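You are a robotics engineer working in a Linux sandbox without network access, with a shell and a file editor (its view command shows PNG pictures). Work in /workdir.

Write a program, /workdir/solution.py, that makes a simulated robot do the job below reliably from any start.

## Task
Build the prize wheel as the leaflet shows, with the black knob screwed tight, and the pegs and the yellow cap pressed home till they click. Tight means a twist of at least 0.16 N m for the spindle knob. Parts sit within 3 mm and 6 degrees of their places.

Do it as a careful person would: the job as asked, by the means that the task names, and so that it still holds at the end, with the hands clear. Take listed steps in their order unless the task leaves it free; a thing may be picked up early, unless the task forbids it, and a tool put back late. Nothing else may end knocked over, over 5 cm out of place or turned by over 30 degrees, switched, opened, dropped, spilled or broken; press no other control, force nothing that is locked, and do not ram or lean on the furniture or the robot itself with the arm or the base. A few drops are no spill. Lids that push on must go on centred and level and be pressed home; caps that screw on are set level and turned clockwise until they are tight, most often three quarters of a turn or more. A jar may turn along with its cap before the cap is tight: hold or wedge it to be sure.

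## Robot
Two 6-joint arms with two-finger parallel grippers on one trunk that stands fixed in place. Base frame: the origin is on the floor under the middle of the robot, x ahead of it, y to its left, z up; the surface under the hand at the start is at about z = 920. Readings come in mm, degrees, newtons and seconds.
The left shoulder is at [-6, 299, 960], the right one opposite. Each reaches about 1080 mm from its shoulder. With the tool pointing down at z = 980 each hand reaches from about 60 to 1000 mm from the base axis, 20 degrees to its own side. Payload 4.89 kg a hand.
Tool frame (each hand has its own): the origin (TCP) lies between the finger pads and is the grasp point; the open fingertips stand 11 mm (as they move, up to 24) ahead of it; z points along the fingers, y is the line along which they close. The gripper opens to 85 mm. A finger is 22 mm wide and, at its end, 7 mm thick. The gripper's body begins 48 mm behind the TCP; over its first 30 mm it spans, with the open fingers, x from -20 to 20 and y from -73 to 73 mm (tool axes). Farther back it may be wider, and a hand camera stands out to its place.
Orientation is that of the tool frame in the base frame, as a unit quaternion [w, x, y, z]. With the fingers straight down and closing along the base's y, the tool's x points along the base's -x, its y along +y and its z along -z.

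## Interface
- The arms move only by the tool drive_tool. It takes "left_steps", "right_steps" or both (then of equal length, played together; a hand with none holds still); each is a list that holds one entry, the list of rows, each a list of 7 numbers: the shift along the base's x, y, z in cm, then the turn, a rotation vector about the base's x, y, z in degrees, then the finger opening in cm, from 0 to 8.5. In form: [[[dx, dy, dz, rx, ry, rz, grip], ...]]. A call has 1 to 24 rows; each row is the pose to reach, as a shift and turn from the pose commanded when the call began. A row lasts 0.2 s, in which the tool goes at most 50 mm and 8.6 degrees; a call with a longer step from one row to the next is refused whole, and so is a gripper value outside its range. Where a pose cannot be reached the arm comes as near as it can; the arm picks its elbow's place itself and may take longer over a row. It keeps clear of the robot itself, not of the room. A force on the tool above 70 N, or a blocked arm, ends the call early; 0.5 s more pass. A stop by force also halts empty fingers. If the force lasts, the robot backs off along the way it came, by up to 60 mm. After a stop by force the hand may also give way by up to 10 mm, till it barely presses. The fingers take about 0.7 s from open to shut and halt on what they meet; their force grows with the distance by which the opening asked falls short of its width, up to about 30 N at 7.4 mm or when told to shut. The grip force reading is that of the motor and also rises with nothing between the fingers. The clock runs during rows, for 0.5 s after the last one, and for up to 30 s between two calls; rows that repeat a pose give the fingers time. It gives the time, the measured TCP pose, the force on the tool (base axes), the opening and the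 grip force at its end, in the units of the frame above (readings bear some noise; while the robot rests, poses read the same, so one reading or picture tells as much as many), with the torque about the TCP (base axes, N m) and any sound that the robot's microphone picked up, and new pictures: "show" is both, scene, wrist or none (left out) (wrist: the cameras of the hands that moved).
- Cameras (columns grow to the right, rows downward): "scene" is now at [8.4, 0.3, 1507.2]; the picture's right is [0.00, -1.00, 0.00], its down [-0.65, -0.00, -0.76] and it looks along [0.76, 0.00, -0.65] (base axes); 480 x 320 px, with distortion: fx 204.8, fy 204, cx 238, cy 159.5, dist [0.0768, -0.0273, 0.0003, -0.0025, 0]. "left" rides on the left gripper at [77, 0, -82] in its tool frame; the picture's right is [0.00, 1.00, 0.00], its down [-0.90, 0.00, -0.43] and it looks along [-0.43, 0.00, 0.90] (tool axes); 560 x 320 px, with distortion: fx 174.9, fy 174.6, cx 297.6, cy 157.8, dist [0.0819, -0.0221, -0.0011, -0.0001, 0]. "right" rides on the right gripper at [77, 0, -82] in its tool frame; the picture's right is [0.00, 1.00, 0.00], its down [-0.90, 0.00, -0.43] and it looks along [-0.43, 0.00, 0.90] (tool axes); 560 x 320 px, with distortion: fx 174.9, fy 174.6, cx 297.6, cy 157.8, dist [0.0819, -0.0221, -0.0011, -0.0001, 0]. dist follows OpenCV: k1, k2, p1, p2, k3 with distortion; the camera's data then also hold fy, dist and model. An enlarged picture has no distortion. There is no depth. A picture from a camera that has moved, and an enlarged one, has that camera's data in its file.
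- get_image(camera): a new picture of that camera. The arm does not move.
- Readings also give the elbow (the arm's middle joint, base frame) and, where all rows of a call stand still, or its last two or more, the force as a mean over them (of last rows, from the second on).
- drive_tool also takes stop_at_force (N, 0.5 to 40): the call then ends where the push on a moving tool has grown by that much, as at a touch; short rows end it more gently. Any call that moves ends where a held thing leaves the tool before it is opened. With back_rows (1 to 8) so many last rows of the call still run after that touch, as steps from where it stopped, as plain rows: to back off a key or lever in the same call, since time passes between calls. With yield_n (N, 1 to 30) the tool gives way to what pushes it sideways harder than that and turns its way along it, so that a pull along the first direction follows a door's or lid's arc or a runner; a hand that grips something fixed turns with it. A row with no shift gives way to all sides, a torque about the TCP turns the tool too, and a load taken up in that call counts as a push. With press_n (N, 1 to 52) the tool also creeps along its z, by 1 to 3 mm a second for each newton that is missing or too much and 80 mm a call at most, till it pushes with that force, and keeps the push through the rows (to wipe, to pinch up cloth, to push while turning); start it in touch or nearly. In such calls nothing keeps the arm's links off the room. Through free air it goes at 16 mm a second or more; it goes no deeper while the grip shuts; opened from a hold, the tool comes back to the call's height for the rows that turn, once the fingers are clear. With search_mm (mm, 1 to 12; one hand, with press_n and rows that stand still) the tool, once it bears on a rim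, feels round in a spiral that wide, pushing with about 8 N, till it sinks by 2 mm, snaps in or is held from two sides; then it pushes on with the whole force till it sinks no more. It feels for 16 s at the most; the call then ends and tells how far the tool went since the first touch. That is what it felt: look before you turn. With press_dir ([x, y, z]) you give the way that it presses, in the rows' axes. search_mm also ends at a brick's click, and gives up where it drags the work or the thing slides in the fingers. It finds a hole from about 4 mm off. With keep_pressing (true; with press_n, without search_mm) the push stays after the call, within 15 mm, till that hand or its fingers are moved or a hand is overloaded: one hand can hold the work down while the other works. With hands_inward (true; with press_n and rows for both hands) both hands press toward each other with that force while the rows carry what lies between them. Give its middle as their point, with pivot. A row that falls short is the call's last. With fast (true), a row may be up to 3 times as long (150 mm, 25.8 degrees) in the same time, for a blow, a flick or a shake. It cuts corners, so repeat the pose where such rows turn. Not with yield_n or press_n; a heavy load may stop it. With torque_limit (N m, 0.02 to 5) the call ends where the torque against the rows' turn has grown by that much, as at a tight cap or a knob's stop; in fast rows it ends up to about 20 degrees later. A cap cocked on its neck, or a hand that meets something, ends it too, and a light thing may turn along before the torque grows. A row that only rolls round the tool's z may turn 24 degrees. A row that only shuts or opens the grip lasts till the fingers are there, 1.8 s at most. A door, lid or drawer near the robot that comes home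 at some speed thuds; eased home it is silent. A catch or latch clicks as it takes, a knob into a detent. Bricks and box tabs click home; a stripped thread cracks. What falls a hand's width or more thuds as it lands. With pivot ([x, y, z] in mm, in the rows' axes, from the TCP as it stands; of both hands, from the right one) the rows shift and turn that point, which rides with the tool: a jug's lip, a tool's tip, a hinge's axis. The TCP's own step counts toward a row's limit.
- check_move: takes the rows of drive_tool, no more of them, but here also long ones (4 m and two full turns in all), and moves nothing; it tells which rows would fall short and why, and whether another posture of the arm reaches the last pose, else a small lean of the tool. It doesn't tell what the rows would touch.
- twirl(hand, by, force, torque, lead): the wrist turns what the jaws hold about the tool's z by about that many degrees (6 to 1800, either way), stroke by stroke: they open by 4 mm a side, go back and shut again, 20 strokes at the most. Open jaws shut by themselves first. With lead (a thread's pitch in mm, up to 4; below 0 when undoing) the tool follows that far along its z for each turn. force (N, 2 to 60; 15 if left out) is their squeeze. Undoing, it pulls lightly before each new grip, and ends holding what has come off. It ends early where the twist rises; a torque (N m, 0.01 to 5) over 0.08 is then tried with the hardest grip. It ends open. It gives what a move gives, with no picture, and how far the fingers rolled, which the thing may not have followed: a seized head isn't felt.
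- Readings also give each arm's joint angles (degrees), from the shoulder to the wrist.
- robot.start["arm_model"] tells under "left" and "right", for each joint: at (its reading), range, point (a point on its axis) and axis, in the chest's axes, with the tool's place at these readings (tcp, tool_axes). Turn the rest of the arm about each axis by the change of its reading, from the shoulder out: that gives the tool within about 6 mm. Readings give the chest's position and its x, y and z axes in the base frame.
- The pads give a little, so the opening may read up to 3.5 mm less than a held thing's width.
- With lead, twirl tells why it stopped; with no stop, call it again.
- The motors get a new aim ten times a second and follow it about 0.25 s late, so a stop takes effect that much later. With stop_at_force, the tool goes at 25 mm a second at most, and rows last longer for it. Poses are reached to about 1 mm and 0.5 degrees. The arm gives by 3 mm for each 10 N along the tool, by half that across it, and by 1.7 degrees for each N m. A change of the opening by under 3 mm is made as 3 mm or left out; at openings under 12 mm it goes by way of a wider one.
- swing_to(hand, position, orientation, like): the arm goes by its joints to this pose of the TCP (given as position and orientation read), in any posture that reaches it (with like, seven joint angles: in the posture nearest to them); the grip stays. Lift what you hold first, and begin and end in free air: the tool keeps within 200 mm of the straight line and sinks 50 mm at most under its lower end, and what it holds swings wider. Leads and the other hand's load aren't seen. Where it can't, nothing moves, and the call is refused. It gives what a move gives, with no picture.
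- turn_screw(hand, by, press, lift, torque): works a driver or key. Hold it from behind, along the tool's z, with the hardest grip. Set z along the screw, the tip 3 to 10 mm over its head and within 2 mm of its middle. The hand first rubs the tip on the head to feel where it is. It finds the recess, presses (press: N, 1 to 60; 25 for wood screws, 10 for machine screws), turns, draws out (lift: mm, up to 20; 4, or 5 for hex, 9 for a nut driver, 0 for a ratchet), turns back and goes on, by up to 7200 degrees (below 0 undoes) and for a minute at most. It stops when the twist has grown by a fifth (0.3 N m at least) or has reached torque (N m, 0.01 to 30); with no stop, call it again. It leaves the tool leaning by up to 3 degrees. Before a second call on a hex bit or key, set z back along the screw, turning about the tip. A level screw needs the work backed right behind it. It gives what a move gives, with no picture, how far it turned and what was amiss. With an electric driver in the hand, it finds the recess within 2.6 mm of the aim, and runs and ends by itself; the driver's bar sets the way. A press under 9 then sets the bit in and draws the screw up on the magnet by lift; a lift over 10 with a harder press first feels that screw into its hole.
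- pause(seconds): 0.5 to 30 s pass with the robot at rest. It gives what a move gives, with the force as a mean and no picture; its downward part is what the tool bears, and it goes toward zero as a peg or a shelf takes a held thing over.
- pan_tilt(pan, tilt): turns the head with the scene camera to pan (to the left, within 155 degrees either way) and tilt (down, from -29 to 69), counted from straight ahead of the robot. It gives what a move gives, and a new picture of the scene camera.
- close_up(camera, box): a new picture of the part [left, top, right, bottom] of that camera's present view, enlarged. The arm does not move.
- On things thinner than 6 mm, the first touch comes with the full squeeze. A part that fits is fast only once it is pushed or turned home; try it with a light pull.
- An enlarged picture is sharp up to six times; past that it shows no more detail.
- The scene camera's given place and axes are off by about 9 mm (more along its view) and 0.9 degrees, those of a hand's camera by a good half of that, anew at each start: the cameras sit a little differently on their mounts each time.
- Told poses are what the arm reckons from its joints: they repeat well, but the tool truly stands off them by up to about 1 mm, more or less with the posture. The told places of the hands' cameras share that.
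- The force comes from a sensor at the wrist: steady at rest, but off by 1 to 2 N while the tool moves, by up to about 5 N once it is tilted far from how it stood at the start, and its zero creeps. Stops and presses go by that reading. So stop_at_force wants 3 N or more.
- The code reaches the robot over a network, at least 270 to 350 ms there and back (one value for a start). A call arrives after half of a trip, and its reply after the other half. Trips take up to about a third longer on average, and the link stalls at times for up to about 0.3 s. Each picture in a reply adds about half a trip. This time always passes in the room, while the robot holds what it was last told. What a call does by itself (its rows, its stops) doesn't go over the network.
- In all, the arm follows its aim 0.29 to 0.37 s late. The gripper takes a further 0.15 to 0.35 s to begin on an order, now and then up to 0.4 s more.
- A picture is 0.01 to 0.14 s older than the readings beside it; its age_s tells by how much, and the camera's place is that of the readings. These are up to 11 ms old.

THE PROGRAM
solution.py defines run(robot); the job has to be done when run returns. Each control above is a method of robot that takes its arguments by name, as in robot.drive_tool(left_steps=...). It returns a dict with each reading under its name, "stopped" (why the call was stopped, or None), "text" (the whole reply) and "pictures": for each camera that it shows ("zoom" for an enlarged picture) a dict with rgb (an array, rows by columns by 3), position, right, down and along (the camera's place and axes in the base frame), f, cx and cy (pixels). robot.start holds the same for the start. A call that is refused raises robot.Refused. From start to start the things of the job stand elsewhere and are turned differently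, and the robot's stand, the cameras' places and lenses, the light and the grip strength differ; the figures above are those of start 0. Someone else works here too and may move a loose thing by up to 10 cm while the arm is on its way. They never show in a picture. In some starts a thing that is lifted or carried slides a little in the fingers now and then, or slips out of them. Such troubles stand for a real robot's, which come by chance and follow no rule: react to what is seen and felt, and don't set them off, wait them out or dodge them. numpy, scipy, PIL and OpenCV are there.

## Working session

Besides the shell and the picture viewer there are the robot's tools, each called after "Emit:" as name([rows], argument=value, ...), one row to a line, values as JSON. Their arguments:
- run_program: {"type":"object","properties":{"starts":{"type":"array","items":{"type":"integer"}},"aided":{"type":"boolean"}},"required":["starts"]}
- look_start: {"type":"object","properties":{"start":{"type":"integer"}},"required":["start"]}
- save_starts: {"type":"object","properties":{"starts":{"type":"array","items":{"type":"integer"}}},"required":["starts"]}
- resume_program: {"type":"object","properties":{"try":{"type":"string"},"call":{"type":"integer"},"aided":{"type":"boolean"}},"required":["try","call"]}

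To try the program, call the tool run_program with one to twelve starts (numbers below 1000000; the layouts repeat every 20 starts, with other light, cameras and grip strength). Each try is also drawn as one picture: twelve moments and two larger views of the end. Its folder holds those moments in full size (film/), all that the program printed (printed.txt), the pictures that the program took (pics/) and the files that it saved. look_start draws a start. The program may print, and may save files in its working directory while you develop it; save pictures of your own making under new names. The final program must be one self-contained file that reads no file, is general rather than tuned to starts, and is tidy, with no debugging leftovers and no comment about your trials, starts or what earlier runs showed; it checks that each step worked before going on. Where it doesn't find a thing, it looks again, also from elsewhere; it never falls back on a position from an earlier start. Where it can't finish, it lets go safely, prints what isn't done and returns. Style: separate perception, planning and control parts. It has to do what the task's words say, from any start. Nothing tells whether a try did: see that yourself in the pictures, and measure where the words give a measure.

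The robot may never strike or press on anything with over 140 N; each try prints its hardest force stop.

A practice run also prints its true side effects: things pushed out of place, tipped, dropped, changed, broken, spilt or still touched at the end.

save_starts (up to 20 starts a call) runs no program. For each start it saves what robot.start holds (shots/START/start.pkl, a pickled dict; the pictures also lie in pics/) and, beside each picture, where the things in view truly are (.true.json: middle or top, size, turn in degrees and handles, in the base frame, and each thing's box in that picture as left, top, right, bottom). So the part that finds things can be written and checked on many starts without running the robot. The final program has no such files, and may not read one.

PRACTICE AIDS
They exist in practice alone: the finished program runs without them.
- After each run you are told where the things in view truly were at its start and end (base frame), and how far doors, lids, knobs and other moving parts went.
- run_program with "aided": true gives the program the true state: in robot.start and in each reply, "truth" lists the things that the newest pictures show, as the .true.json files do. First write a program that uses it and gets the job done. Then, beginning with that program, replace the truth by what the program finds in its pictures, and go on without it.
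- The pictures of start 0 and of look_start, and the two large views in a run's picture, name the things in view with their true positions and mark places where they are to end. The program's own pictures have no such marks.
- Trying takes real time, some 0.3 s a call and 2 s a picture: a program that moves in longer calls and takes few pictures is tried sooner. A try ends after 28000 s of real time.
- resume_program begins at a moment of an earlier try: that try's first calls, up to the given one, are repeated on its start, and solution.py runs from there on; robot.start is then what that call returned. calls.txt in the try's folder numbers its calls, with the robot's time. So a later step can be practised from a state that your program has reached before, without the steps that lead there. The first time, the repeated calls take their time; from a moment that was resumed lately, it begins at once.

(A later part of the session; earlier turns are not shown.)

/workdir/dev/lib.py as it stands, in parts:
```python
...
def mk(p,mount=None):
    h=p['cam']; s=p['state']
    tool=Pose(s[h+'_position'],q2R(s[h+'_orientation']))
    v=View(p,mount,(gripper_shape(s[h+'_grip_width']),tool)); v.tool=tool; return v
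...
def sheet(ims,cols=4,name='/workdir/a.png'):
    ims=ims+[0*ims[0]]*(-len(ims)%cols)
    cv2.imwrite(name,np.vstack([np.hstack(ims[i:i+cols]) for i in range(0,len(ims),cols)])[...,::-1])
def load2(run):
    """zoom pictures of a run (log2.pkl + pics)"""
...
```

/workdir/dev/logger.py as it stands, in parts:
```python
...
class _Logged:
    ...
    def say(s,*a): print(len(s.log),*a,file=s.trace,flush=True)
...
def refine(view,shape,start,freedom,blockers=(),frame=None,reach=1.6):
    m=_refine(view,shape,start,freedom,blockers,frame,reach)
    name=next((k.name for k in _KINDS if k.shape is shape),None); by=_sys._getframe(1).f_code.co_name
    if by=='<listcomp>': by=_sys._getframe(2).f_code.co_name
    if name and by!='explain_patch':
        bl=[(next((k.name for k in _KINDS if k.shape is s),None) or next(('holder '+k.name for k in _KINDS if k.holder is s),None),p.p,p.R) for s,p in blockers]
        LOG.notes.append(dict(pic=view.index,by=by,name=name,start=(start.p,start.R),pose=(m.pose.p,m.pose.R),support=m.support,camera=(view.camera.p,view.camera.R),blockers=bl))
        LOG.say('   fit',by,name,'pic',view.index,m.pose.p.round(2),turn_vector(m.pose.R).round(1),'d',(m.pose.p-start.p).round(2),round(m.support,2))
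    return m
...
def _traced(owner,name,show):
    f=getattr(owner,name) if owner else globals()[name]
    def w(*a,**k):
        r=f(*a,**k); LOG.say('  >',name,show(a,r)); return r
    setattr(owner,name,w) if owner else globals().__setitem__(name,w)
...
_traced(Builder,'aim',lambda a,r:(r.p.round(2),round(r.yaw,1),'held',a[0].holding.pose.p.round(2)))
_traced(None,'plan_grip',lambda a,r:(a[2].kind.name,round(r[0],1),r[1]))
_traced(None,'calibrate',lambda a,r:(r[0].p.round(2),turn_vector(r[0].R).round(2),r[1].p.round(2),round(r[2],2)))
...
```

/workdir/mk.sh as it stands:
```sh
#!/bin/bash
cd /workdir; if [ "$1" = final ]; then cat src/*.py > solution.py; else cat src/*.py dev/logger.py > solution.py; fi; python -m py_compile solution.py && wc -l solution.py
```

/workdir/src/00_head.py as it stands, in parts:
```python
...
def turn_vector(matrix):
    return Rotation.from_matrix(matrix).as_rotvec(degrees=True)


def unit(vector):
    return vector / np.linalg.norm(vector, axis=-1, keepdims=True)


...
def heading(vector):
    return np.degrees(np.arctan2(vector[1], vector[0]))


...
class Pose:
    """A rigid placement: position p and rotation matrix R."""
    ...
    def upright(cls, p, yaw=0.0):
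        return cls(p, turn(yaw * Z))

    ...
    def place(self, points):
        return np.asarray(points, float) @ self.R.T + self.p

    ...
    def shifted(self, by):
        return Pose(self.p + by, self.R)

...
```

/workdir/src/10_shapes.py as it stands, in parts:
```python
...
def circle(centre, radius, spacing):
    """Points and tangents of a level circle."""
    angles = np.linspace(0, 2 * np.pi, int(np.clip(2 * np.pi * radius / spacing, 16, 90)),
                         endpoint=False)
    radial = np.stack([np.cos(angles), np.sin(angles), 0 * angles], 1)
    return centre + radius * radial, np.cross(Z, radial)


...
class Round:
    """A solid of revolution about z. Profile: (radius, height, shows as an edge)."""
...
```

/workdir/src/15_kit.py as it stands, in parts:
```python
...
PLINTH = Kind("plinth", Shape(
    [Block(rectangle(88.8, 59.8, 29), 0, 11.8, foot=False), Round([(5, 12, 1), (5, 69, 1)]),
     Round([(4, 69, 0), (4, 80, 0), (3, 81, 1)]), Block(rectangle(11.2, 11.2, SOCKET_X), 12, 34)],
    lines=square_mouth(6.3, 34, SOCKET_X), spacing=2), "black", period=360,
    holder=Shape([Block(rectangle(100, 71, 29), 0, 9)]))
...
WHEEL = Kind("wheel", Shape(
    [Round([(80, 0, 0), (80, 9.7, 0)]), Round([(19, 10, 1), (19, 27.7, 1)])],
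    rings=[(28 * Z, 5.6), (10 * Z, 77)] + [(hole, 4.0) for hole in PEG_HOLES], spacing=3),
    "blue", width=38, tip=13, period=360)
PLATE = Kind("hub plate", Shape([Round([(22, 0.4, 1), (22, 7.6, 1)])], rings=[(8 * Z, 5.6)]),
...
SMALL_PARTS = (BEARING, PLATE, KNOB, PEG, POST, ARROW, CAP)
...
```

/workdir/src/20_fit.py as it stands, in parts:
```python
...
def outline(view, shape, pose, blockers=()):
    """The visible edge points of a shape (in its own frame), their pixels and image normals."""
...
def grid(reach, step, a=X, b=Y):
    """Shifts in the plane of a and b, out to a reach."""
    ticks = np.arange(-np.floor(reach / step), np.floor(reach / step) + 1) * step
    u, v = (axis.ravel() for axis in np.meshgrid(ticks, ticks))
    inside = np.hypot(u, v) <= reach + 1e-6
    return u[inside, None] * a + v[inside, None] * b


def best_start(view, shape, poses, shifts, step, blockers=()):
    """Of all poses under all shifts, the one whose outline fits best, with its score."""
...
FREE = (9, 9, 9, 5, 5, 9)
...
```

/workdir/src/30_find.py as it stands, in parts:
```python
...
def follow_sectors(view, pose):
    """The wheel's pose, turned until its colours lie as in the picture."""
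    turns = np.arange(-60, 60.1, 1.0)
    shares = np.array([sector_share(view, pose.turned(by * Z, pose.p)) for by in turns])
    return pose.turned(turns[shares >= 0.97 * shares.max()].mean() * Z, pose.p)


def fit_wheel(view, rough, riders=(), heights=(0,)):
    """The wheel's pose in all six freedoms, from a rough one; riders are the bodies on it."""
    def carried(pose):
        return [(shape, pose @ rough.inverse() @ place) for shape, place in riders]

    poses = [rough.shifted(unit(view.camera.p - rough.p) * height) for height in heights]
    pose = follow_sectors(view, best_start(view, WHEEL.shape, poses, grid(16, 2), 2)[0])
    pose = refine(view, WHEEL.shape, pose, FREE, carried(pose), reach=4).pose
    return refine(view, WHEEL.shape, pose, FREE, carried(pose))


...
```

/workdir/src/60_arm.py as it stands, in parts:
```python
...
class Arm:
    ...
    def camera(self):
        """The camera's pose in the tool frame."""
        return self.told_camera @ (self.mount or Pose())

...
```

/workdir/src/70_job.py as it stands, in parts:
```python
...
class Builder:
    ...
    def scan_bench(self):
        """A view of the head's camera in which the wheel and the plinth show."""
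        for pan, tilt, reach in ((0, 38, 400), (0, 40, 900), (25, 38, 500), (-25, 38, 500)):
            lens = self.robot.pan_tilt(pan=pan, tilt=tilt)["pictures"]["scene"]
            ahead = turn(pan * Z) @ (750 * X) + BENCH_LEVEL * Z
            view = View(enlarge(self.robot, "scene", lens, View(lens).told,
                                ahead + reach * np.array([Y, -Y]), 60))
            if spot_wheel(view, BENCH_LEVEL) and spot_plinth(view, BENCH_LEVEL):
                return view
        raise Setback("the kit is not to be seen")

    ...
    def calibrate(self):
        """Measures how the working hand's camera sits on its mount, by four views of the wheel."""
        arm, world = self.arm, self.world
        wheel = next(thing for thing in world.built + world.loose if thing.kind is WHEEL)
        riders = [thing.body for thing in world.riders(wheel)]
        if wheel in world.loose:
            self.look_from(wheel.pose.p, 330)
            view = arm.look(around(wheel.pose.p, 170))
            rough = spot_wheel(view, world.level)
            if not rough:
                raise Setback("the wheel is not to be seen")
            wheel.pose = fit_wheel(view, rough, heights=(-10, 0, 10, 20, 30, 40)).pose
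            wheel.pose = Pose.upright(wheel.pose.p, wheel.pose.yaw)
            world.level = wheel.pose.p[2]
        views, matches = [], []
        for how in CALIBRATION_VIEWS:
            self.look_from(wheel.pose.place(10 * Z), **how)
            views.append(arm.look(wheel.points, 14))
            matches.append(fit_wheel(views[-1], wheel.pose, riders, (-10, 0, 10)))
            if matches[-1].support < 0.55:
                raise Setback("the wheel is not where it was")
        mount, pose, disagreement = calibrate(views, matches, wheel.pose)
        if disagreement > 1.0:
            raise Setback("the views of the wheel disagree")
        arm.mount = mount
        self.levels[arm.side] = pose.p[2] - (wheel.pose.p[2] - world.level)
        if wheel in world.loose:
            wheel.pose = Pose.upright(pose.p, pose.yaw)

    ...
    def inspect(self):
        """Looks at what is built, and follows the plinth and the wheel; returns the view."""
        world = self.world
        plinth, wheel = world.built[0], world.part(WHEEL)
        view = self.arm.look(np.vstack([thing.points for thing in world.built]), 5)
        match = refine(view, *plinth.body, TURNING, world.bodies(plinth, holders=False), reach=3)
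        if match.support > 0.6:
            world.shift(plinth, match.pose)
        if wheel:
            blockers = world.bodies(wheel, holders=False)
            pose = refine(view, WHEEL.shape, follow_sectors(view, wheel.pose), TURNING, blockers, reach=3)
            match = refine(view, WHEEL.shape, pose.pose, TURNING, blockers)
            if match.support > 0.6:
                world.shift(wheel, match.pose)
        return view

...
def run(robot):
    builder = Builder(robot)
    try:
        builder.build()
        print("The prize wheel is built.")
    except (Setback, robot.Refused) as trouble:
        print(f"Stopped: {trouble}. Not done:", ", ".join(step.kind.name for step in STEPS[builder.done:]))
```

View /workdir/a.png

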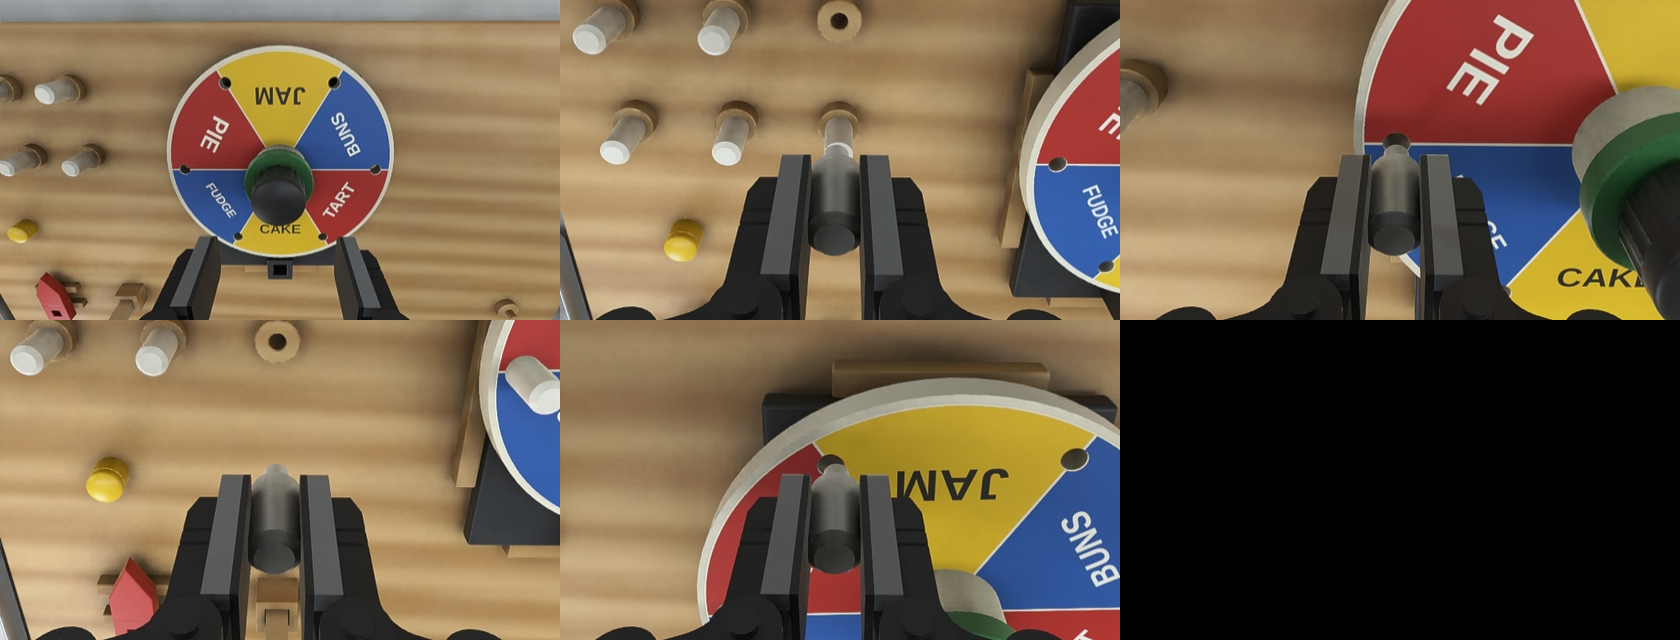

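```bash
cd /workdir && python - <<'EOF'
s=open('src/15_kit.py').read()
s=s.replace('''    [Round([(80, 0, 0), (80, 9.7, 0)]), Round([(19, 10, 1), (19, 27.7, 1)])],
    rings=[(28 * Z, 5.6), (10 * Z, 77)] + [(hole, 4.0) for hole in PEG_HOLES], spacing=3),
''','''    [Round([(80, 0, 0), (80, 9.7, 1)]), Round([(19, 10, 1), (19, 27.5, 1)])],
    rings=[(27.6 * Z, 5.25), (10 * Z, 76.8)] + [(hole, 3.6) for hole in PEG_HOLES],
    lines=[Pose.upright(10 * Z, heading(hole)).place([(22, side, 0), (64, side, 0)])
           for hole in PEG_HOLES for side in (-0.45, 0.45)], spacing=4),
''')
open('src/15_kit.py','w').write(s)
s=open('src/30_find.py').read()
s=s.replace('''    poses = [rough.shifted(unit(view.camera.p - rough.p) * height) for height in heights]
    pose = follow_sectors(view, best_start(view, WHEEL.shape, poses, grid(16, 2), 2)[0])
    pose = refine(view, WHEEL.shape, pose, FREE, carried(pose), reach=4).pose
    return refine(view, WHEEL.shape, pose, FREE, carried(pose))
''','''    matches = []
    for height in heights:
        pose = rough.shifted(unit(view.camera.p - rough.p) * height)
        pose = follow_sectors(view, best_start(view, WHEEL.shape, [pose], grid(16, 2), 2)[0])
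        pose = refine(view, WHEEL.shape, pose, (9, 9, 9, 0, 0, 9), carried(pose), reach=3).pose
        matches.append(refine(view, WHEEL.shape, pose, FREE, carried(pose)))
    return max(matches, key=lambda match: match.support)
''')
open('src/30_find.py','w').write(s)
s=open('src/70_job.py').read()
s=s.replace("((0, 38, 400), (0, 40, 900), (25, 38, 500), (-25, 38, 500))","((0, 38, 560), (0, 40, 900), (25, 38, 560), (-25, 38, 560))")
s=s.replace("riders, (-10, 0, 10))","riders, (-8, -4, 0, 4, 8))").replace("heights=(-10, 0, 10, 20, 30, 40)","heights=range(-10, 41, 8)")
open('src/70_job.py','w').write(s)
s=open('dev/logger.py').read()
s=s.replace("        LOG.say('   fit'","        if by not in('fit_wheel','fit_plinth'): LOG.say('   fit'")
s=s.replace("_traced(None,'plan_grip'","_traced(None,'fit_wheel',lambda a,r:(r.pose.p.round(2),round(r.pose.yaw,1),round(r.support,2)))\n_traced(None,'plan_grip'")
s=s.replace("_KINDS=","np.set_printoptions(suppress=True,legacy='1.25')\n_KINDS=")
open('dev/logger.py','w').write(s)
EOF
cat > dev/t2.py <<'EOF'
from lib import *
S=[0,1,2,4,5,8,10,11,12,14,16,19]
res={}
for s in S:
    st,P,log,_=load2('010_start%d'%s)
    W=np.array([t['centre'] for t in st['truth'] if t['name']=='painted wheel'][0],float); W[2]=940
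    views=[mk(p) for p in P[1:5]]; ms=[fit_wheel(v,Pose(W),(),(-8,-4,0,4,8)) for v in views]
    mount,pose,err=calibrate(views,ms,Pose(W))
    res[s]=mount
    print(s,[round(m.support,2) for m in ms],mount.p.round(2),turn_vector(mount.R).round(2),(pose.p-W).round(2),turn_vector(pose.R).round(2),round(err,2))
pickle.dump({s:(m.p,m.R) for s,m in res.items()},open('/tmp/mounts.pkl','wb'))
EOF
./mk.sh; cd dev; time python t2.py
```

```text
1659 solution.py
0 [0.92, 0.92, 0.94, 0.94] [ 2.47  0.23 -6.69] [ 0.36 -0.2   0.33] [ 0.21  0.93 -1.12] [ 0.05  0.02 -0.06] 0.17
1 [0.91, 0.92, 0.93, 0.94] [ 0.99  3.32 -2.41] [ 0.02 -0.16  0.19] [0.11 0.37 0.07] [-0.03  0.01  0.  ] 0.18
2 [0.94, 0.93, 0.95, 0.94] [-4.71 -7.93 -2.48] [-0.01  0.14 -0.31] [-1.47  0.5  -0.92] [ 0.07  0.03 -0.11] 0.13
4 [0.93, 0.93, 0.94, 0.96] [2.77 1.87 4.47] [-0.22  0.    0.19] [-0.49  0.21 -1.08] [-0.01 -0.01  0.01] 0.22
5 [0.93, 0.92, 0.94, 0.94] [-2.49 -0.95 -6.8 ] [-0.14  0.18  0.67] [ 0.04 -0.74 -1.02] [-0.1  -0.   -0.11] 0.15
8 [0.93, 0.93, 0.95, 0.93] [ 1.56 -1.88  6.9 ] [-0.22  0.01 -0.09] [ 0.64  0.32 -0.99] [-0.   -0.04 -0.02] 0.31
10 [0.94, 0.93, 0.95, 0.95] [-2.41  0.59 -2.5 ] [ 0.02 -0.34 -0.5 ] [-0.16  1.1  -0.89] [ 0.05 -0.06 -0.01] 0.18
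11 [0.93, 0.92, 0.95, 0.93] [-0.77 -5.71 -6.98] [-0.5  -0.25 -0.07] [ 0.92  0.18 -0.86] [-0.01 -0.01  0.02] 0.2
12 [0.92, 0.91, 0.93, 0.93] [-0.29 -1.1   4.98] [ 0.03 -0.01 -0.18] [ 0.77  0.34 -0.56] [0.02 0.03 0.04] 0.13
14 [0.93, 0.92, 0.93, 0.94] [-0.64  0.9  -3.59] [-0.49 -0.52 -0.14] [ 0.95  0.64 -1.28] [ 0.    0.03 -0.07] 0.04
16 [0.92, 0.93, 0.94, 0.93] [-0.69  5.26 -0.16] [-0.42 -0.27 -0.11] [-0.77  0.91 -1.24] [-0.04  0.    0.  ] 0.24
19 [0.92, 0.91, 0.93, 0.94] [ 0.42  3.61 11.23] [-0.2  -0.17  0.12] [-0.28  0.61 -0.88] [-0.02 -0.06  0.01] 0.1
real	0m51.173s
user	0m40.230s
sys	0m0.369s
```

Emit:
run_program(starts=[3,6], aided=true)

```text
start 3: the program ran to its end; ended at 623 s after 371 calls; force stops 0; side effects: wheel peg3 is still touched; picture: runs/013_start3/film.png
truly, at the start (base frame, mm): brass bearing middle [778.0, 272.0, 950.0], turned -90.0 degrees; painted wheel middle [608.0, 307.0, 954.0], turned -90.0 degrees; hub plate middle [778.0, 352.0, 952.0], turned -90.0 degrees; pointer post middle [758.0, -58.0, 980.0], turned -90.0 degrees; pointer arrow middle [754.0, -138.0, 953.0], turned -90.0 degrees; wheel peg middle [543.0, -58.0, 956.0], turned -90.0 degrees; wheel peg middle [543.0, -108.0, 956.0], turned -90.0 degrees; wheel peg middle [543.0, -158.0, 956.0], turned -90.0 degrees; wheel peg middle [598.0, -58.0, 956.0], turned -90.0 degrees; wheel peg middle [598.0, -108.0, 956.0], turned -90.0 degrees; wheel peg middle [598.0, -158.0, 956.0], turned -90.0 degrees; spindle knob middle [673.0, -63.0, 951.0], turned -90.0 degrees; pointer cap middle [673.0, -143.0, 948.0], turned -90.0 degrees; wheel plinth middle [622.0, 102.0, 980.0], turned -90.0 degrees; prize wheel board middle [668.0, 102.0, 939.0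], turned -90.0 degrees; measuring cup middle [639.0, 530.0, 950.0], turned 110.0 degrees
truly, at the end (base frame, mm): brass bearing middle [592.0, 102.0, 962.0], turned -106.0 degrees; painted wheel middle [592.0, 102.0, 986.0], turned -87.0 degrees; hub plate middle [592.0, 102.0, 1004.0], turned -102.0 degrees; pointer post middle [758.0, -58.0, 980.0], turned -90.0 degrees; pointer arrow middle [754.0, -138.0, 953.0], turned -90.0 degrees; wheel peg middle [543.0, -58.0, 956.0], turned -90.0 degrees; wheel peg middle [543.0, -108.0, 956.0], turned -90.0 degrees; wheel peg middle [543.0, -158.0, 956.0], turned -90.0 degrees; wheel peg middle [651.0, 136.0, 1009.0], turned -151.0 degrees; wheel peg middle [598.0, -108.0, 956.0], turned -90.0 degrees; wheel peg middle [598.0, -158.0, 956.0], turned -90.0 degrees; spindle knob middle [592.0, 102.0, 1021.0], turned -55.0 degrees; pointer cap middle [673.0, -143.0, 948.0], turned -90.0 degrees; wheel plinth middle [621.0, 102.0, 980.0], turned -90.0 degrees; prize wheel board middle [668.0, 102.0, 939.0], turned -90.0 degrees; prize wheel leaflet middle [946.0, 53.0, 1053.0], turned -90.0 degrees
Setback: the peg won't go in.
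Setback: the peg won't go in.
Setback: the peg won't go in.
Setback: the peg won't go in.
Setback: the peg won't go in.
Stopped: the peg won't go in. Not done: peg, peg, peg, peg, peg, peg, post, arrow, cap
t 623.1

start 6: the program ran to its end; ended at 569 s after 349 calls; force stops 0; side effects: wheel peg3 is still touched; picture: runs/013_start6/film.png
truly, at the start (base frame, mm): brass bearing middle [878.0, 272.0, 950.0], turned -90.0 degrees; painted wheel middle [708.0, 307.0, 954.0], turned -90.0 degrees; hub plate middle [878.0, 352.0, 952.0], turned -90.0 degrees; pointer post middle [858.0, -58.0, 980.0], turned -90.0 degrees; pointer arrow middle [854.0, -138.0, 953.0], turned -90.0 degrees; wheel peg middle [643.0, -58.0, 956.0], turned -90.0 degrees; wheel peg middle [643.0, -108.0, 956.0], turned -90.0 degrees; wheel peg middle [643.0, -158.0, 956.0], turned -90.0 degrees; wheel peg middle [698.0, -58.0, 956.0], turned -90.0 degrees; wheel peg middle [698.0, -108.0, 956.0], turned -90.0 degrees; wheel peg middle [698.0, -158.0, 956.0], turned -90.0 degrees; spindle knob middle [773.0, -63.0, 951.0], turned -90.0 degrees; pointer cap middle [773.0, -143.0, 948.0], turned -90.0 degrees; wheel plinth middle [722.0, 102.0, 980.0], turned -90.0 degrees
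truly, at the end (base frame, mm): brass bearing middle [693.0, 101.0, 962.0], turned -105.0 degrees; painted wheel middle [692.0, 101.0, 986.0], turned -87.0 degrees; hub plate middle [692.0, 101.0, 1004.0], turned -99.0 degrees; pointer post middle [858.0, -58.0, 980.0], turned -90.0 degrees; pointer arrow middle [854.0, -138.0, 953.0], turned -90.0 degrees; wheel peg middle [643.0, -58.0, 956.0], turned -90.0 degrees; wheel peg middle [643.0, -108.0, 956.0], turned -90.0 degrees; wheel peg middle [643.0, -158.0, 956.0], turned -90.0 degrees; wheel peg middle [751.0, 137.0, 1010.0], turned -74.0 degrees; wheel peg middle [698.0, -108.0, 956.0], turned -90.0 degrees; wheel peg middle [698.0, -158.0, 956.0], turned -90.0 degrees; spindle knob middle [693.0, 102.0, 1021.0], turned -68.0 degrees; pointer cap middle [773.0, -143.0, 948.0], turned -90.0 degrees; wheel plinth middle [722.0, 102.0, 980.0], turned -90.0 degrees; prize wheel board middle [768.0, 102.0, 939.0], turned -90.0 degrees; prize wheel leaflet middle [1045.0, 102.0, 1053.0], turned -90.0 degrees
Setback: the peg won't go in.
Setback: the peg won't go in.
Setback: the peg won't go in.
Setback: the peg won't go in.
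Setback: the peg won't go in.
Stopped: the peg won't go in. Not done: peg, peg, peg, peg, peg, peg, post, arrow, cap
t 568.5
```

```bash
cd /workdir; awk '$1>=20' runs/013_start3/trace.txt | grep -v -E "fit_wheel|look_from/travel|screw_on/(set_op|roll)" | cut -c1-170 | head -165
cat > dev/show.py <<'EOF'
"""show.py run pic [pic...] : overlays of the last fits in these pictures"""
from lib import *
K={k.name:k for k in (PLINTH,WHEEL)+SMALL_PARTS}
def view_of(P,notes,i):
    p=P[i]; v=mk(p); ns=[n for n in notes if n['pic']==i]
    if ns: v.camera=Pose(*ns[0]['camera'])
    return v,ns
def blockers_of(n): return [((K[b[7:]].holder if b.startswith('holder') else K[b].shape),Pose(p,R)) for b,p,R in n['blockers'] if b]
def best(ns):
    d={}
    for n in ns:
        k=(n['by'],n['name'])
        if k not in d or n['support']>=d[k]['support']: d[k]=n
    return list(d.values())
def draw(v,ns,k=1.2,gamma=.7,crop=None):
    im=cv2.resize((255*(v.rgb/255.)**gamma).astype(np.uint8),None,fx=k,fy=k,interpolation=cv2.INTER_CUBIC)
    for j,n in enumerate(best(ns)):
        for u in outline(v,K[n['name']].shape,Pose(*n['pose']),blockers_of(n))[1]:
            q=(u+.5)*k-.5; cv2.circle(im,(int(q[0]*8),int(q[1]*8)),7,[(0,255,255),(255,0,255),(0,255,0)][j%3],-1,cv2.LINE_AA,3)
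    out=np.zeros((int(320*k)+2,int(560*k)+2,3),np.uint8); out[:im.shape[0],:im.shape[1]]=im
    return out if crop is None else out[:,int(out.shape[1]*(.5-crop/2)):int(out.shape[1]*(.5+crop/2))].copy()
if __name__=='__main__':
    ims=[]; opt=dict(a[2:].split('=') for a in sys.argv[1:] if a.startswith('--'))
    for a in sys.argv[1:]:
        if a.startswith('--'): continue
        if 'start' in a: st,P,log,notes=load2(a); run=a; continue
        v,ns=view_of(P,notes,int(a)); im=draw(v,ns if opt.get('raw')!='1' else [],float(opt.get('k',1.2)),crop=float(opt['crop']) if 'crop' in opt else None)
        cv2.putText(im,run[4:]+' '+a,(4,14),0,.5,(255,255,255),1); ims.append(im)
    sheet(ims,int(opt.get('cols',2)))
EOF
```

```text
20 pic 8 left _run_code/pick/approach
20   > notice wheel(609,307,938)1.00 hub p(778,351,946)0.66 beari(778,271,938)0.79 knob(673,-63,938)0.53 post(757,-56,938)0.65
21 pic 9 left _run_code/pick/approach
21    fit fit_resting bearing pic 9 [778.39 272.02 938.55] [0. 0. 0.] d [0.27 0.06 0.  ] 0.93
22 _run_module_as_main/_run_code/pick l t 47.4 p [778.6, 272.1, 987.5] F [-0.2, -0.3, 0.9] Mz 0.01 w 44.4   
23 _run_module_as_main/_run_code/pick l t 49.2 p [778.4, 272.1, 968.7] F [-0.4, -0.4, 0.7] Mz 0.02 w 44.4 {'stop_at_force': 5.0}  
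24 _run_code/pick/set_opening l t 51.3 p [778.4, 272.1, 968.9] F [0.1, -0.4, 1.5] Mz 0.01 w 30.0   
25 _run_module_as_main/_run_code/pick l t 52.9 p [778.5, 272.3, 992.8] F [-1.1, -0.1, -1.5] Mz 0.0 w 30.0   
26 insert/aim/travel l t 56.6 p [593.2, 101.9, 1085.5] F [0.5, 0.0, -0.8] Mz 0.01 w 30.0   
27 pic 10 left _run_code/insert/aim
27    fit fit_held bearing pic 10 [ 593.65  102.98 1055.15] [ -0.1  -0.6 -15.3] d [ 0.59  1.06 -0.  ] 0.86
27    fit fit_held bearing pic 10 [ 593.65  102.98 1055.15] [ -0.1  -0.6 -15.3] d [ 0.59  1.06 -0.  ] 0.86
27    fit fit_entry plinth pic 10 [593.6  101.89 938.55] [ 0.   0.  -0.1] d [ 0.02 -0.17  0.  ] 0.36
27   > aim (array([593.18, 102.06, 950.55]), -15.1, 'held', array([-0.34,  1.18, 30.35]))
28 _run_module_as_main/_run_code/insert l t 58.9 p [593.2, 101.0, 1053.0] F [-0.4, -0.5, 0.3] Mz 0.02 w 30.0   
29 _run_code/insert/settle l t 60.0 p [593.1, 100.9, 1052.7] F [-0.3, -0.4, 0.2] Mz 0.02 w 30.0   
29   > gap 71.8
30 insert/slide_on/lower l t 61.8 p [592.9, 100.7, 1044.5] F [-0.5, 0.0, -1.4] Mz 0.02 w 30.0 {'stop_at_force': 6.0}  
30   > gap 63.12
31 insert/slide_on/lower l t 66.3 p [593.3, 100.6, 980.9] F [-0.4, -0.2, 1.3] Mz 0.02 w 30.0 {'stop_at_force': 6.0} the force on the tool changed by as much as was asked;
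31   > gap 0.33
32 insert/let_go/set_opening l t 67.9 p [593.4, 100.6, 980.9] F [0.0, -0.5, 0.9] Mz 0.0 w 41.2   
33 insert/let_go/lift_clear l t 70.0 p [592.7, 100.6, 1072.2] F [0.0, -0.5, 0.1] Mz -0.01 w 41.2   
34 pic 11 left _run_code/insert/inspect
34    fit inspect plinth pic 11 [592.52 102.23 938.55] [ 0.   0.  -0.2] d [-0.66  0.18  0.  ] 0.88
34    fit insert bearing pic 11 [592.9  101.78 950.55] [ 0.   0.  -0.2] d [ 0.38 -0.46  0.  ] 0.88
34   > plan_grip ('wheel', 4.9, Grip(side='left', yaw=0, tilt=0, opening=52.0))
35 pick/approach/travel l t 74.1 p [609.3, 307.7, 1019.1] F [-0.5, 0.4, 1.1] Mz 0.01 w 52.4   
36 pic 12 left _run_code/pick/approach
36   > notice wheel(609,307,938)1.00 hub p(778,351,946)0.66 knob(673,-63,938)0.53 post(757,-56,938)0.65
37 pic 13 left _run_code/pick/approach
37    fit fit_resting wheel pic 13 [608.85 307.16 938.55] [ 0.   0.  -0.1] d [-0.17  0.04  0.  ] 0.94
38 _run_module_as_main/_run_code/pick l t 76.5 p [608.9, 307.6, 994.1] F [-0.1, -0.3, 0.1] Mz 0.01 w 52.4   
39 _run_module_as_main/_run_code/pick l t 78.4 p [608.5, 307.4, 974.1] F [-0.1, -0.4, 0.8] Mz 0.01 w 52.4 {'stop_at_force': 5.0}  
40 _run_code/pick/set_opening l t 80.8 p [608.6, 307.1, 974.6] F [-0.6, 0.7, 1.5] Mz -0.01 w 38.0   
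41 _run_module_as_main/_run_code/pick l t 82.3 p [608.7, 307.3, 998.0] F [-0.4, -0.3, -1.8] Mz -0.01 w 38.0   
42 insert/aim/travel l t 85.7 p [592.1, 102.1, 1080.7] F [-0.6, 0.2, -0.6] Mz 0.01 w 38.0   
43 pic 14 left _run_code/insert/aim
43    fit fit_held wheel pic 14 [ 591.94  103.33 1044.65] [ 0.1  0.7 -0.1] d [-0.41  1.16  0.  ] 0.85
43    fit fit_held wheel pic 14 [ 591.94  103.33 1044.65] [ 0.1  0.7 -0.1] d [-0.41  1.16  0.  ] 0.85
43    fit fit_entry plinth pic 14 [590.98 104.72 938.55] [ 0.   0.  -0.2] d [-0.34  0.49  0.  ] 0.15
43   > aim (array([592.52, 102.23, 970.55]), -0.2, 'held', array([ 0.01,  1.16, 36.05]))
44 _run_module_as_main/_run_code/insert l t 87.7 p [592.0, 101.6, 1058.5] F [-0.3, -0.1, -0.5] Mz 0.02 w 38.0   
45 _run_code/insert/settle l t 88.8 p [592.1, 100.3, 1058.1] F [-0.2, -0.2, -0.6] Mz 0.01 w 38.0   
46 _run_code/insert/settle l t 90.0 p [593.0, 101.5, 1059.3] F [-0.9, -0.3, -1.1] Mz 0.0 w 38.0   
46   > gap 52.69
47 insert/slide_on/lower l t 92.0 p [593.1, 101.3, 1050.0] F [-0.7, 0.0, -0.4] Mz 0.01 w 38.0 {'stop_at_force': 6.0}  
47   > gap 43.6
48 insert/slide_on/lower l t 95.6 p [592.9, 101.0, 1006.1] F [0.0, -1.0, 1.3] Mz 0.0 w 38.0 {'stop_at_force': 6.0} the force on the tool changed by as much as was asked; 
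48   > gap 0.21
49 insert/let_go/set_opening l t 97.1 p [592.9, 101.0, 1006.1] F [-0.3, -0.7, 0.9] Mz 0.01 w 49.2   
50 insert/let_go/lift_clear l t 99.1 p [592.2, 101.2, 1071.6] F [-0.5, -0.5, -0.4] Mz 0.0 w 49.2   
51 pic 15 left _run_code/insert/inspect
51    fit inspect plinth pic 15 [592.49 102.08 938.55] [ 0.   0.  -0.2] d [-0.03 -0.15  0.  ] 0.8
51    fit inspect wheel pic 15 [593.18 102.04 970.55] [ 0.   0.  -0.1] d [ 0.69 -0.04  0.  ] 0.91
51    fit inspect wheel pic 15 [593.18 102.04 970.55] [ 0.   0.  -0.1] d [0. 0. 0.] 0.91
51    fit insert wheel pic 15 [593.18 102.05 970.55] [ 0.   0.  -0.1] d [-0.  0.  0.] 0.91
51   > plan_grip ('hub plate', 5.4, Grip(side='left', yaw=0, tilt=0, opening=58.0))
52 pick/approach/travel l t 103.5 p [778.0, 351.9, 1014.6] F [-0.8, -0.1, 0.9] Mz -0.01 w 58.4   
53 pic 16 left _run_code/pick/approach
53   > notice hub p(778,351,946)0.66 knob(673,-63,938)0.53 post(757,-56,938)0.65
54 pic 17 left _run_code/pick/approach
54    fit fit_resting hub plate pic 17 [778.83 352.   946.55] [0. 0. 0.] d [0.1  0.14 0.  ] 0.98
54    fit fit_resting hub plate pic 17 [782.15 351.56 938.55] [0. 0. 0.] d [ 0.14 -0.3   0.  ] 0.48
55 _run_module_as_main/_run_code/pick l t 106.0 p [778.4, 351.7, 982.4] F [0.2, 0.3, 0.0] Mz 0.02 w 58.4   
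56 _run_module_as_main/_run_code/pick l t 107.6 p [778.8, 352.1, 969.1] F [-0.1, 0.5, 0.5] Mz 0.0 w 58.4 {'stop_at_force': 5.0}  
57 _run_code/pick/set_opening l t 109.9 p [778.7, 352.1, 969.0] F [-0.2, 0.1, 0.6] Mz 0.01 w 44.0   
58 _run_module_as_main/_run_code/pick l t 111.4 p [778.6, 352.1, 992.9] F [-0.4, 0.6, -0.4] Mz -0.01 w 44.0   
59 insert/aim/travel l t 115.1 p [592.3, 101.9, 1094.3] F [-0.1, 0.4, 0.2] Mz 0.01 w 44.0   
60 pic 18 left _run_code/insert/aim
60    fit fit_held hub plate pic 18 [ 592.41  103.3  1071.86] [  0.5   1.4 -15.1] d [-0.08  1.32  0.01] 0.8
60    fit fit_held hub plate pic 18 [ 592.39  103.28 1071.87] [  0.5   1.4 -15.1] d [0.39 1.17 0.02] 0.79
60    fit fit_entry plinth pic 18 [593.78 101.97 938.55] [ 0.   0.  -0.2] d [ 0.09 -0.11  0.  ] 0.28
60   > aim (array([592.49, 102.08, 998.55]), -15.2, 'held', array([ 0.15,  1.26, 22.45]))
61 _run_module_as_main/_run_code/insert l t 117.6 p [592.0, 101.3, 1044.5] F [-0.1, -0.2, 0.7] Mz 0.02 w 44.0   
62 _run_code/insert/settle l t 118.8 p [591.8, 100.7, 1045.1] F [-0.2, 0.0, 0.0] Mz 0.01 w 44.0   
63 _run_code/insert/settle l t 119.9 p [591.7, 100.6, 1045.4] F [-0.5, 0.2, 0.2] Mz 0.0 w 44.0   
63   > gap 24.4
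64 insert/slide_on/lower l t 121.9 p [591.5, 101.4, 1037.2] F [-0.3, -0.2, 0.2] Mz 0.02 w 44.0 {'stop_at_force': 6.0}  
64   > gap 16.2
65 insert/slide_on/lower l t 123.5 p [591.7, 101.5, 1029.6] F [0.7, 0.0, 1.9] Mz 0.01 w 44.0 {'stop_at_force': 6.0} the force on the tool changed by as much as was asked;
65   > gap 9.11
66 slide_on/push/press l t 125.3 p [592.3, 101.4, 1023.9] F [-0.3, 0.0, 1.0] Mz 0.01 w 44.0 {'press_n': 9.0}  
66   > gap 3.14
67 slide_on/push/press l t 136.1 p [592.9, 101.4, 1020.7] F [-0.3, -0.6, 1.3] Mz 0.01 w 44.0 {'press_n': 10.0, 'search_mm': 3.0} it sank and bears again, or is held from 
67   > gap 0.04
68 insert/slide_on/lower l t 137.6 p [592.9, 101.4, 1020.7] F [-0.1, -0.1, 0.7] Mz 0.0 w 44.0 {'stop_at_force': 6.0} the force on the tool changed by as much as was asked
68   > gap -0.14
69 insert/let_go/set_opening l t 139.1 p [592.9, 101.4, 1020.7] F [0.0, -0.1, 0.2] Mz 0.01 w 54.8   
70 insert/let_go/lift_clear l t 140.7 p [592.9, 101.4, 1070.1] F [-0.1, -0.5, 0.0] Mz 0.01 w 54.8   
71 pic 19 left _run_code/insert/inspect
71    fit inspect plinth pic 19 [592.68 102.05 938.55] [ 0.   0.  -0.1] d [ 0.19 -0.03  0.  ] 0.86
71    fit inspect wheel pic 19 [593.42 102.   970.55] [ 0.   0.  -0.3] d [ 0.04 -0.01  0.  ] 0.91
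71    fit inspect wheel pic 19 [593.41 102.   970.55] [ 0.   0.  -0.3] d [-0.  0.  0.] 0.91
71    fit insert hub plate pic 19 [593.21 102.5  998.55] [ 0.   0.  -0.1] d [0.53 0.46 0.  ] 0.89
71   > plan_grip ('knob', 5.6, Grip(side='left', yaw=330, tilt=0, opening=46.0))
72 pick/approach/travel l t 144.8 p [673.7, -63.6, 1013.4] F [-0.6, -0.4, -0.2] Mz 0.02 w 46.0   
73 pic 20 left _run_code/pick/approach
73   > notice post(757,-56,938)0.65 cap(672,-142,938)0.62 knob(617,-28,938)0.90 peg(597,-157,938)0.71 peg(598,-107,938)0.70 peg(598,-58,938)0.76 peg(543,-107,938)0.75
73   > plan_grip ('knob', 5.9, Grip(side='left', yaw=270, tilt=0, opening=46.0))
74 pick/approach/travel l t 151.3 p [618.0, -28.4, 1012.3] F [-0.6, 0.4, 1.0] Mz 0.02 w 46.0   
75 pic 21 left _run_code/pick/approach
75   > notice post(757,-56,938)0.65 cap(672,-142,938)0.62 knob(617,-28,938)0.90 peg(597,-157,938)0.71 peg(598,-107,938)0.70 peg(598,-57,938)0.76 peg(543,-107,938)0.75 kno
75   > plan_grip ('knob', 6.6, Grip(side='left', yaw=315, tilt=0, opening=46.0))
76 pick/approach/travel l t 155.9 p [601.4, -17.7, 1013.1] F [-0.3, 0.3, 0.2] Mz 0.02 w 46.0   
77 pic 22 left _run_code/pick/approach
77   > notice post(757,-56,938)0.65 cap(672,-142,938)0.62 knob(617,-28,938)0.90 peg(597,-157,938)0.71 peg(598,-107,938)0.70 peg(598,-57,938)0.76 peg(542,-107,938)0.75 kno
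78 pic 23 left _run_code/pick/approach
78    fit fit_resting knob pic 23 [601.29 -18.37 938.55] [0. 0. 0.] d [-0.06  0.2   0.  ] 0.62
79 _run_module_as_main/_run_code/pick l t 159.3 p [601.1, -17.5, 990.7] F [-0.3, 0.3, 0.1] Mz 0.02 w 46.0   
80 _run_module_as_main/_run_code/pick l t 161.3 p [601.3, -18.2, 967.4] F [-0.4, 0.2, 0.6] Mz 0.03 w 46.0 {'stop_at_force': 5.0}  
81 _run_code/pick/set_opening l t 163.5 p [601.3, -18.2, 967.4] F [-0.3, 0.2, 0.8] Mz 0.03 w 32.0   
82 _run_module_as_main/_run_code/pick l t 165.1 p [601.3, -18.6, 990.9] F [-0.2, 0.0, 0.0] Mz 0.01 w 32.0   
83 insert/aim/travel l t 168.0 p [592.5, 101.9, 1088.0] F [0.9, -0.6, 0.2] Mz 0.02 w 32.0   
84 pic 24 left _run_code/insert/aim
84    fit fit_held knob pic 24 [ 593.12  102.52 1059.15] [ 0.5  0.9 29.7] d [0.44 0.66 0.  ] 0.67
84    fit fit_held knob pic 24 [ 593.09  102.52 1059.14] [ 0.8  1.3 29.7] d [-0.07  0.8  -0.01] 0.68
84    fit fit_entry plinth pic 24 [593.21 101.85 938.55] [ 0.   0.  -0.1] d [ 0.13 -0.2   0.  ] 0.3
84   > aim (array([ 592.68,  102.05, 1007.85]), 29.9, 'held', array([-0.38,  0.75, 28.85]))
85 _run_module_as_main/_run_code/insert l t 170.3 p [591.4, 101.6, 1051.0] F [-0.3, 0.0, 0.6] Mz 0.03 w 32.0   
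85   > gap 14.31
86 insert/screw_on/lower l t 172.2 p [591.5, 101.6, 1048.1] F [-0.4, -0.1, 1.5] Mz 0.02 w 32.0 {'stop_at_force': 6.0} the force on the tool changed by as much as was aske
87 screw_on/push/press l t 174.0 p [591.4, 101.6, 1048.1] F [-0.4, 0.3, 5.0] Mz 0.02 w 32.0 {'press_n': 5.0}  
87   > gap 12.73
88 _run_code/insert/unload l t 175.2 p [591.5, 101.6, 1048.1] F [0.2, 0.2, 3.1] Mz 0.02 w 32.0   
89 _run_module_as_main/_run_code/insert l t 176.5 p [591.4, 101.5, 1059.9] F [-0.2, 0.5, -0.6] Mz 0.0 w 32.0   
90 insert/aim/travel l t 177.7 p [591.6, 101.6, 1087.2] F [-0.6, -0.2, -0.4] Mz 0.01 w 32.0   
91 pic 25 left _run_code/insert/aim
91    fit fit_held knob pic 25 [ 592.58  102.22 1058.36] [ 0.   0.5 29.7] d [-0.07  0.24 -0.  ] 0.72
91    fit fit_held knob pic 25 [ 592.58  102.22 1058.36] [ 0.   0.5 29.7] d [-0.07  0.24 -0.  ] 0.72
91    fit fit_entry plinth pic 25 [593.22 101.97 938.55] [ 0.   0.  -0.1] d [ 0.13 -0.08  0.  ] 0.31
91   > aim (array([ 592.68,  102.05, 1007.85]), 29.9, 'held', array([-0.24,  0.96, 28.85]))
92 _run_module_as_main/_run_code/insert l t 179.8 p [591.8, 101.4, 1050.8] F [-0.4, 0.1, 0.2] Mz 0.02 w 32.0   
93 _run_code/insert/settle l t 181.0 p [591.8, 101.4, 1050.9] F [-0.5, 0.4, -0.1] Mz 0.01 w 32.0   
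94 _run_code/insert/settle l t 182.1 p [590.9, 101.4, 1052.0] F [0.0, -0.6, -0.5] Mz 0.01 w 32.0   
94   > gap 15.32
95 insert/screw_on/lower l t 184.1 p [591.1, 101.3, 1048.0] F [-0.4, 0.3, 0.5] Mz 0.01 w 32.0 {'stop_at_force': 6.0} the force on the tool changed by as much as was asked
96 screw_on/push/press l t 185.8 p [591.1, 101.2, 1048.0] F [-0.7, 0.3, 4.2] Mz 0.02 w 32.0 {'press_n': 5.0}  
96   > gap 12.74
97 _run_code/insert/unload l t 187.0 p [591.2, 101.2, 1048.0] F [-0.1, 0.0, 2.7] Mz 0.01 w 32.0   
98 _run_module_as_main/_run_code/insert l t 188.3 p [592.0, 101.4, 1059.4] F [-0.5, 0.2, -0.4] Mz -0.01 w 32.0   
99 insert/aim/travel l t 189.6 p [591.8, 101.6, 1087.1] F [-0.3, -0.1, -0.6] Mz -0.01 w 32.0   
100 pic 26 left _run_code/insert/aim
100    fit fit_held knob pic 26 [ 593.14  102.15 1058.26] [ 0.   0.4 29.8] d [ 0.14 -0.04 -0.  ] 0.75
100    fit fit_held knob pic 26 [ 593.89  101.98 1058.58] [-5.1 -8.5 29.7] d [0.08 0.01 0.05] 0.78
100    fit fit_entry plinth pic 26 [593.26 101.86 938.55] [ 0.   0.  -0.1] d [ 0.17 -0.19  0.  ] 0.31
100   > aim (array([ 592.68,  102.05, 1007.85]), 29.9, 'held', array([-0.38,  0.96, 28.86]))
101 _run_module_as_main/_run_code/insert l t 191.8 p [591.3, 101.6, 1050.3] F [-0.3, -0.1, 0.3] Mz 0.02 w 32.0   
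101   > gap 13.61
102 insert/screw_on/lower l t 193.6 p [591.5, 101.6, 1048.0] F [0.4, -0.4, 1.4] Mz 0.01 w 32.0 {'stop_at_force': 6.0} the force on the tool changed by as much as was aske
103 screw_on/push/press l t 195.4 p [591.9, 101.6, 1047.5] F [1.6, -0.2, 3.7] Mz 0.02 w 32.0 {'press_n': 5.0}  
103   > gap 11.84
104 _run_code/insert/unload l t 196.6 p [591.9, 101.6, 1047.5] F [3.2, -0.3, 3.0] Mz 0.02 w 32.0   
105 _run_module_as_main/_run_code/insert l t 197.9 p [590.5, 101.4, 1060.0] F [-0.1, 0.3, -0.8] Mz -0.01 w 32.0   
106 insert/aim/travel l t 199.1 p [590.4, 101.6, 1083.4] F [-0.2, 0.3, -0.3] Mz -0.01 w 32.0   
107 pic 27 left _run_code/insert/aim
107    fit fit_held knob pic 27 [ 592.1   102.44 1054.57] [ 0.   0.  30.2] d [ 0.12  0.25 -0.  ] 0.72
107    fit fit_held knob pic 27 [ 592.1   102.44 1054.57] [ 0.   0.  30.2] d [ 0.12  0.25 -0.  ] 0.72
107    fit fit_entry plinth pic 27 [593.32 102.12 938.55] [ 0.   0.  -0.1] d [0.23 0.07 0.  ] 0.32
107   > aim (array([ 592.68,  102.05, 1007.85]), 29.9, 'held', array([-0.44,  1.23, 28.86]))
108 _run_module_as_main/_run_code/insert l t 201.3 p [590.6, 101.5, 1050.7] F [-0.2, 0.0, 0.4] Mz 0.02 w 32.0   
109 _run_code/insert/settle l t 202.6 p [590.6, 100.6, 1051.5] F [0.0, 0.0, 0.2] Mz 0.01 w 32.0   
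110 _run_code/insert/settle l t 203.8 p [591.5, 101.5, 1051.5] F [-0.6, 0.1, 0.4] Mz 0.01 w 32.0   
110   > gap 14.82
111 insert/screw_on/lower l t 206.1 p [592.2, 101.1, 1044.1] F [0.7, 0.6, 1.2] Mz 0.01 w 32.0 {'stop_at_force': 6.0} the force on the tool changed by as much as was asked
```

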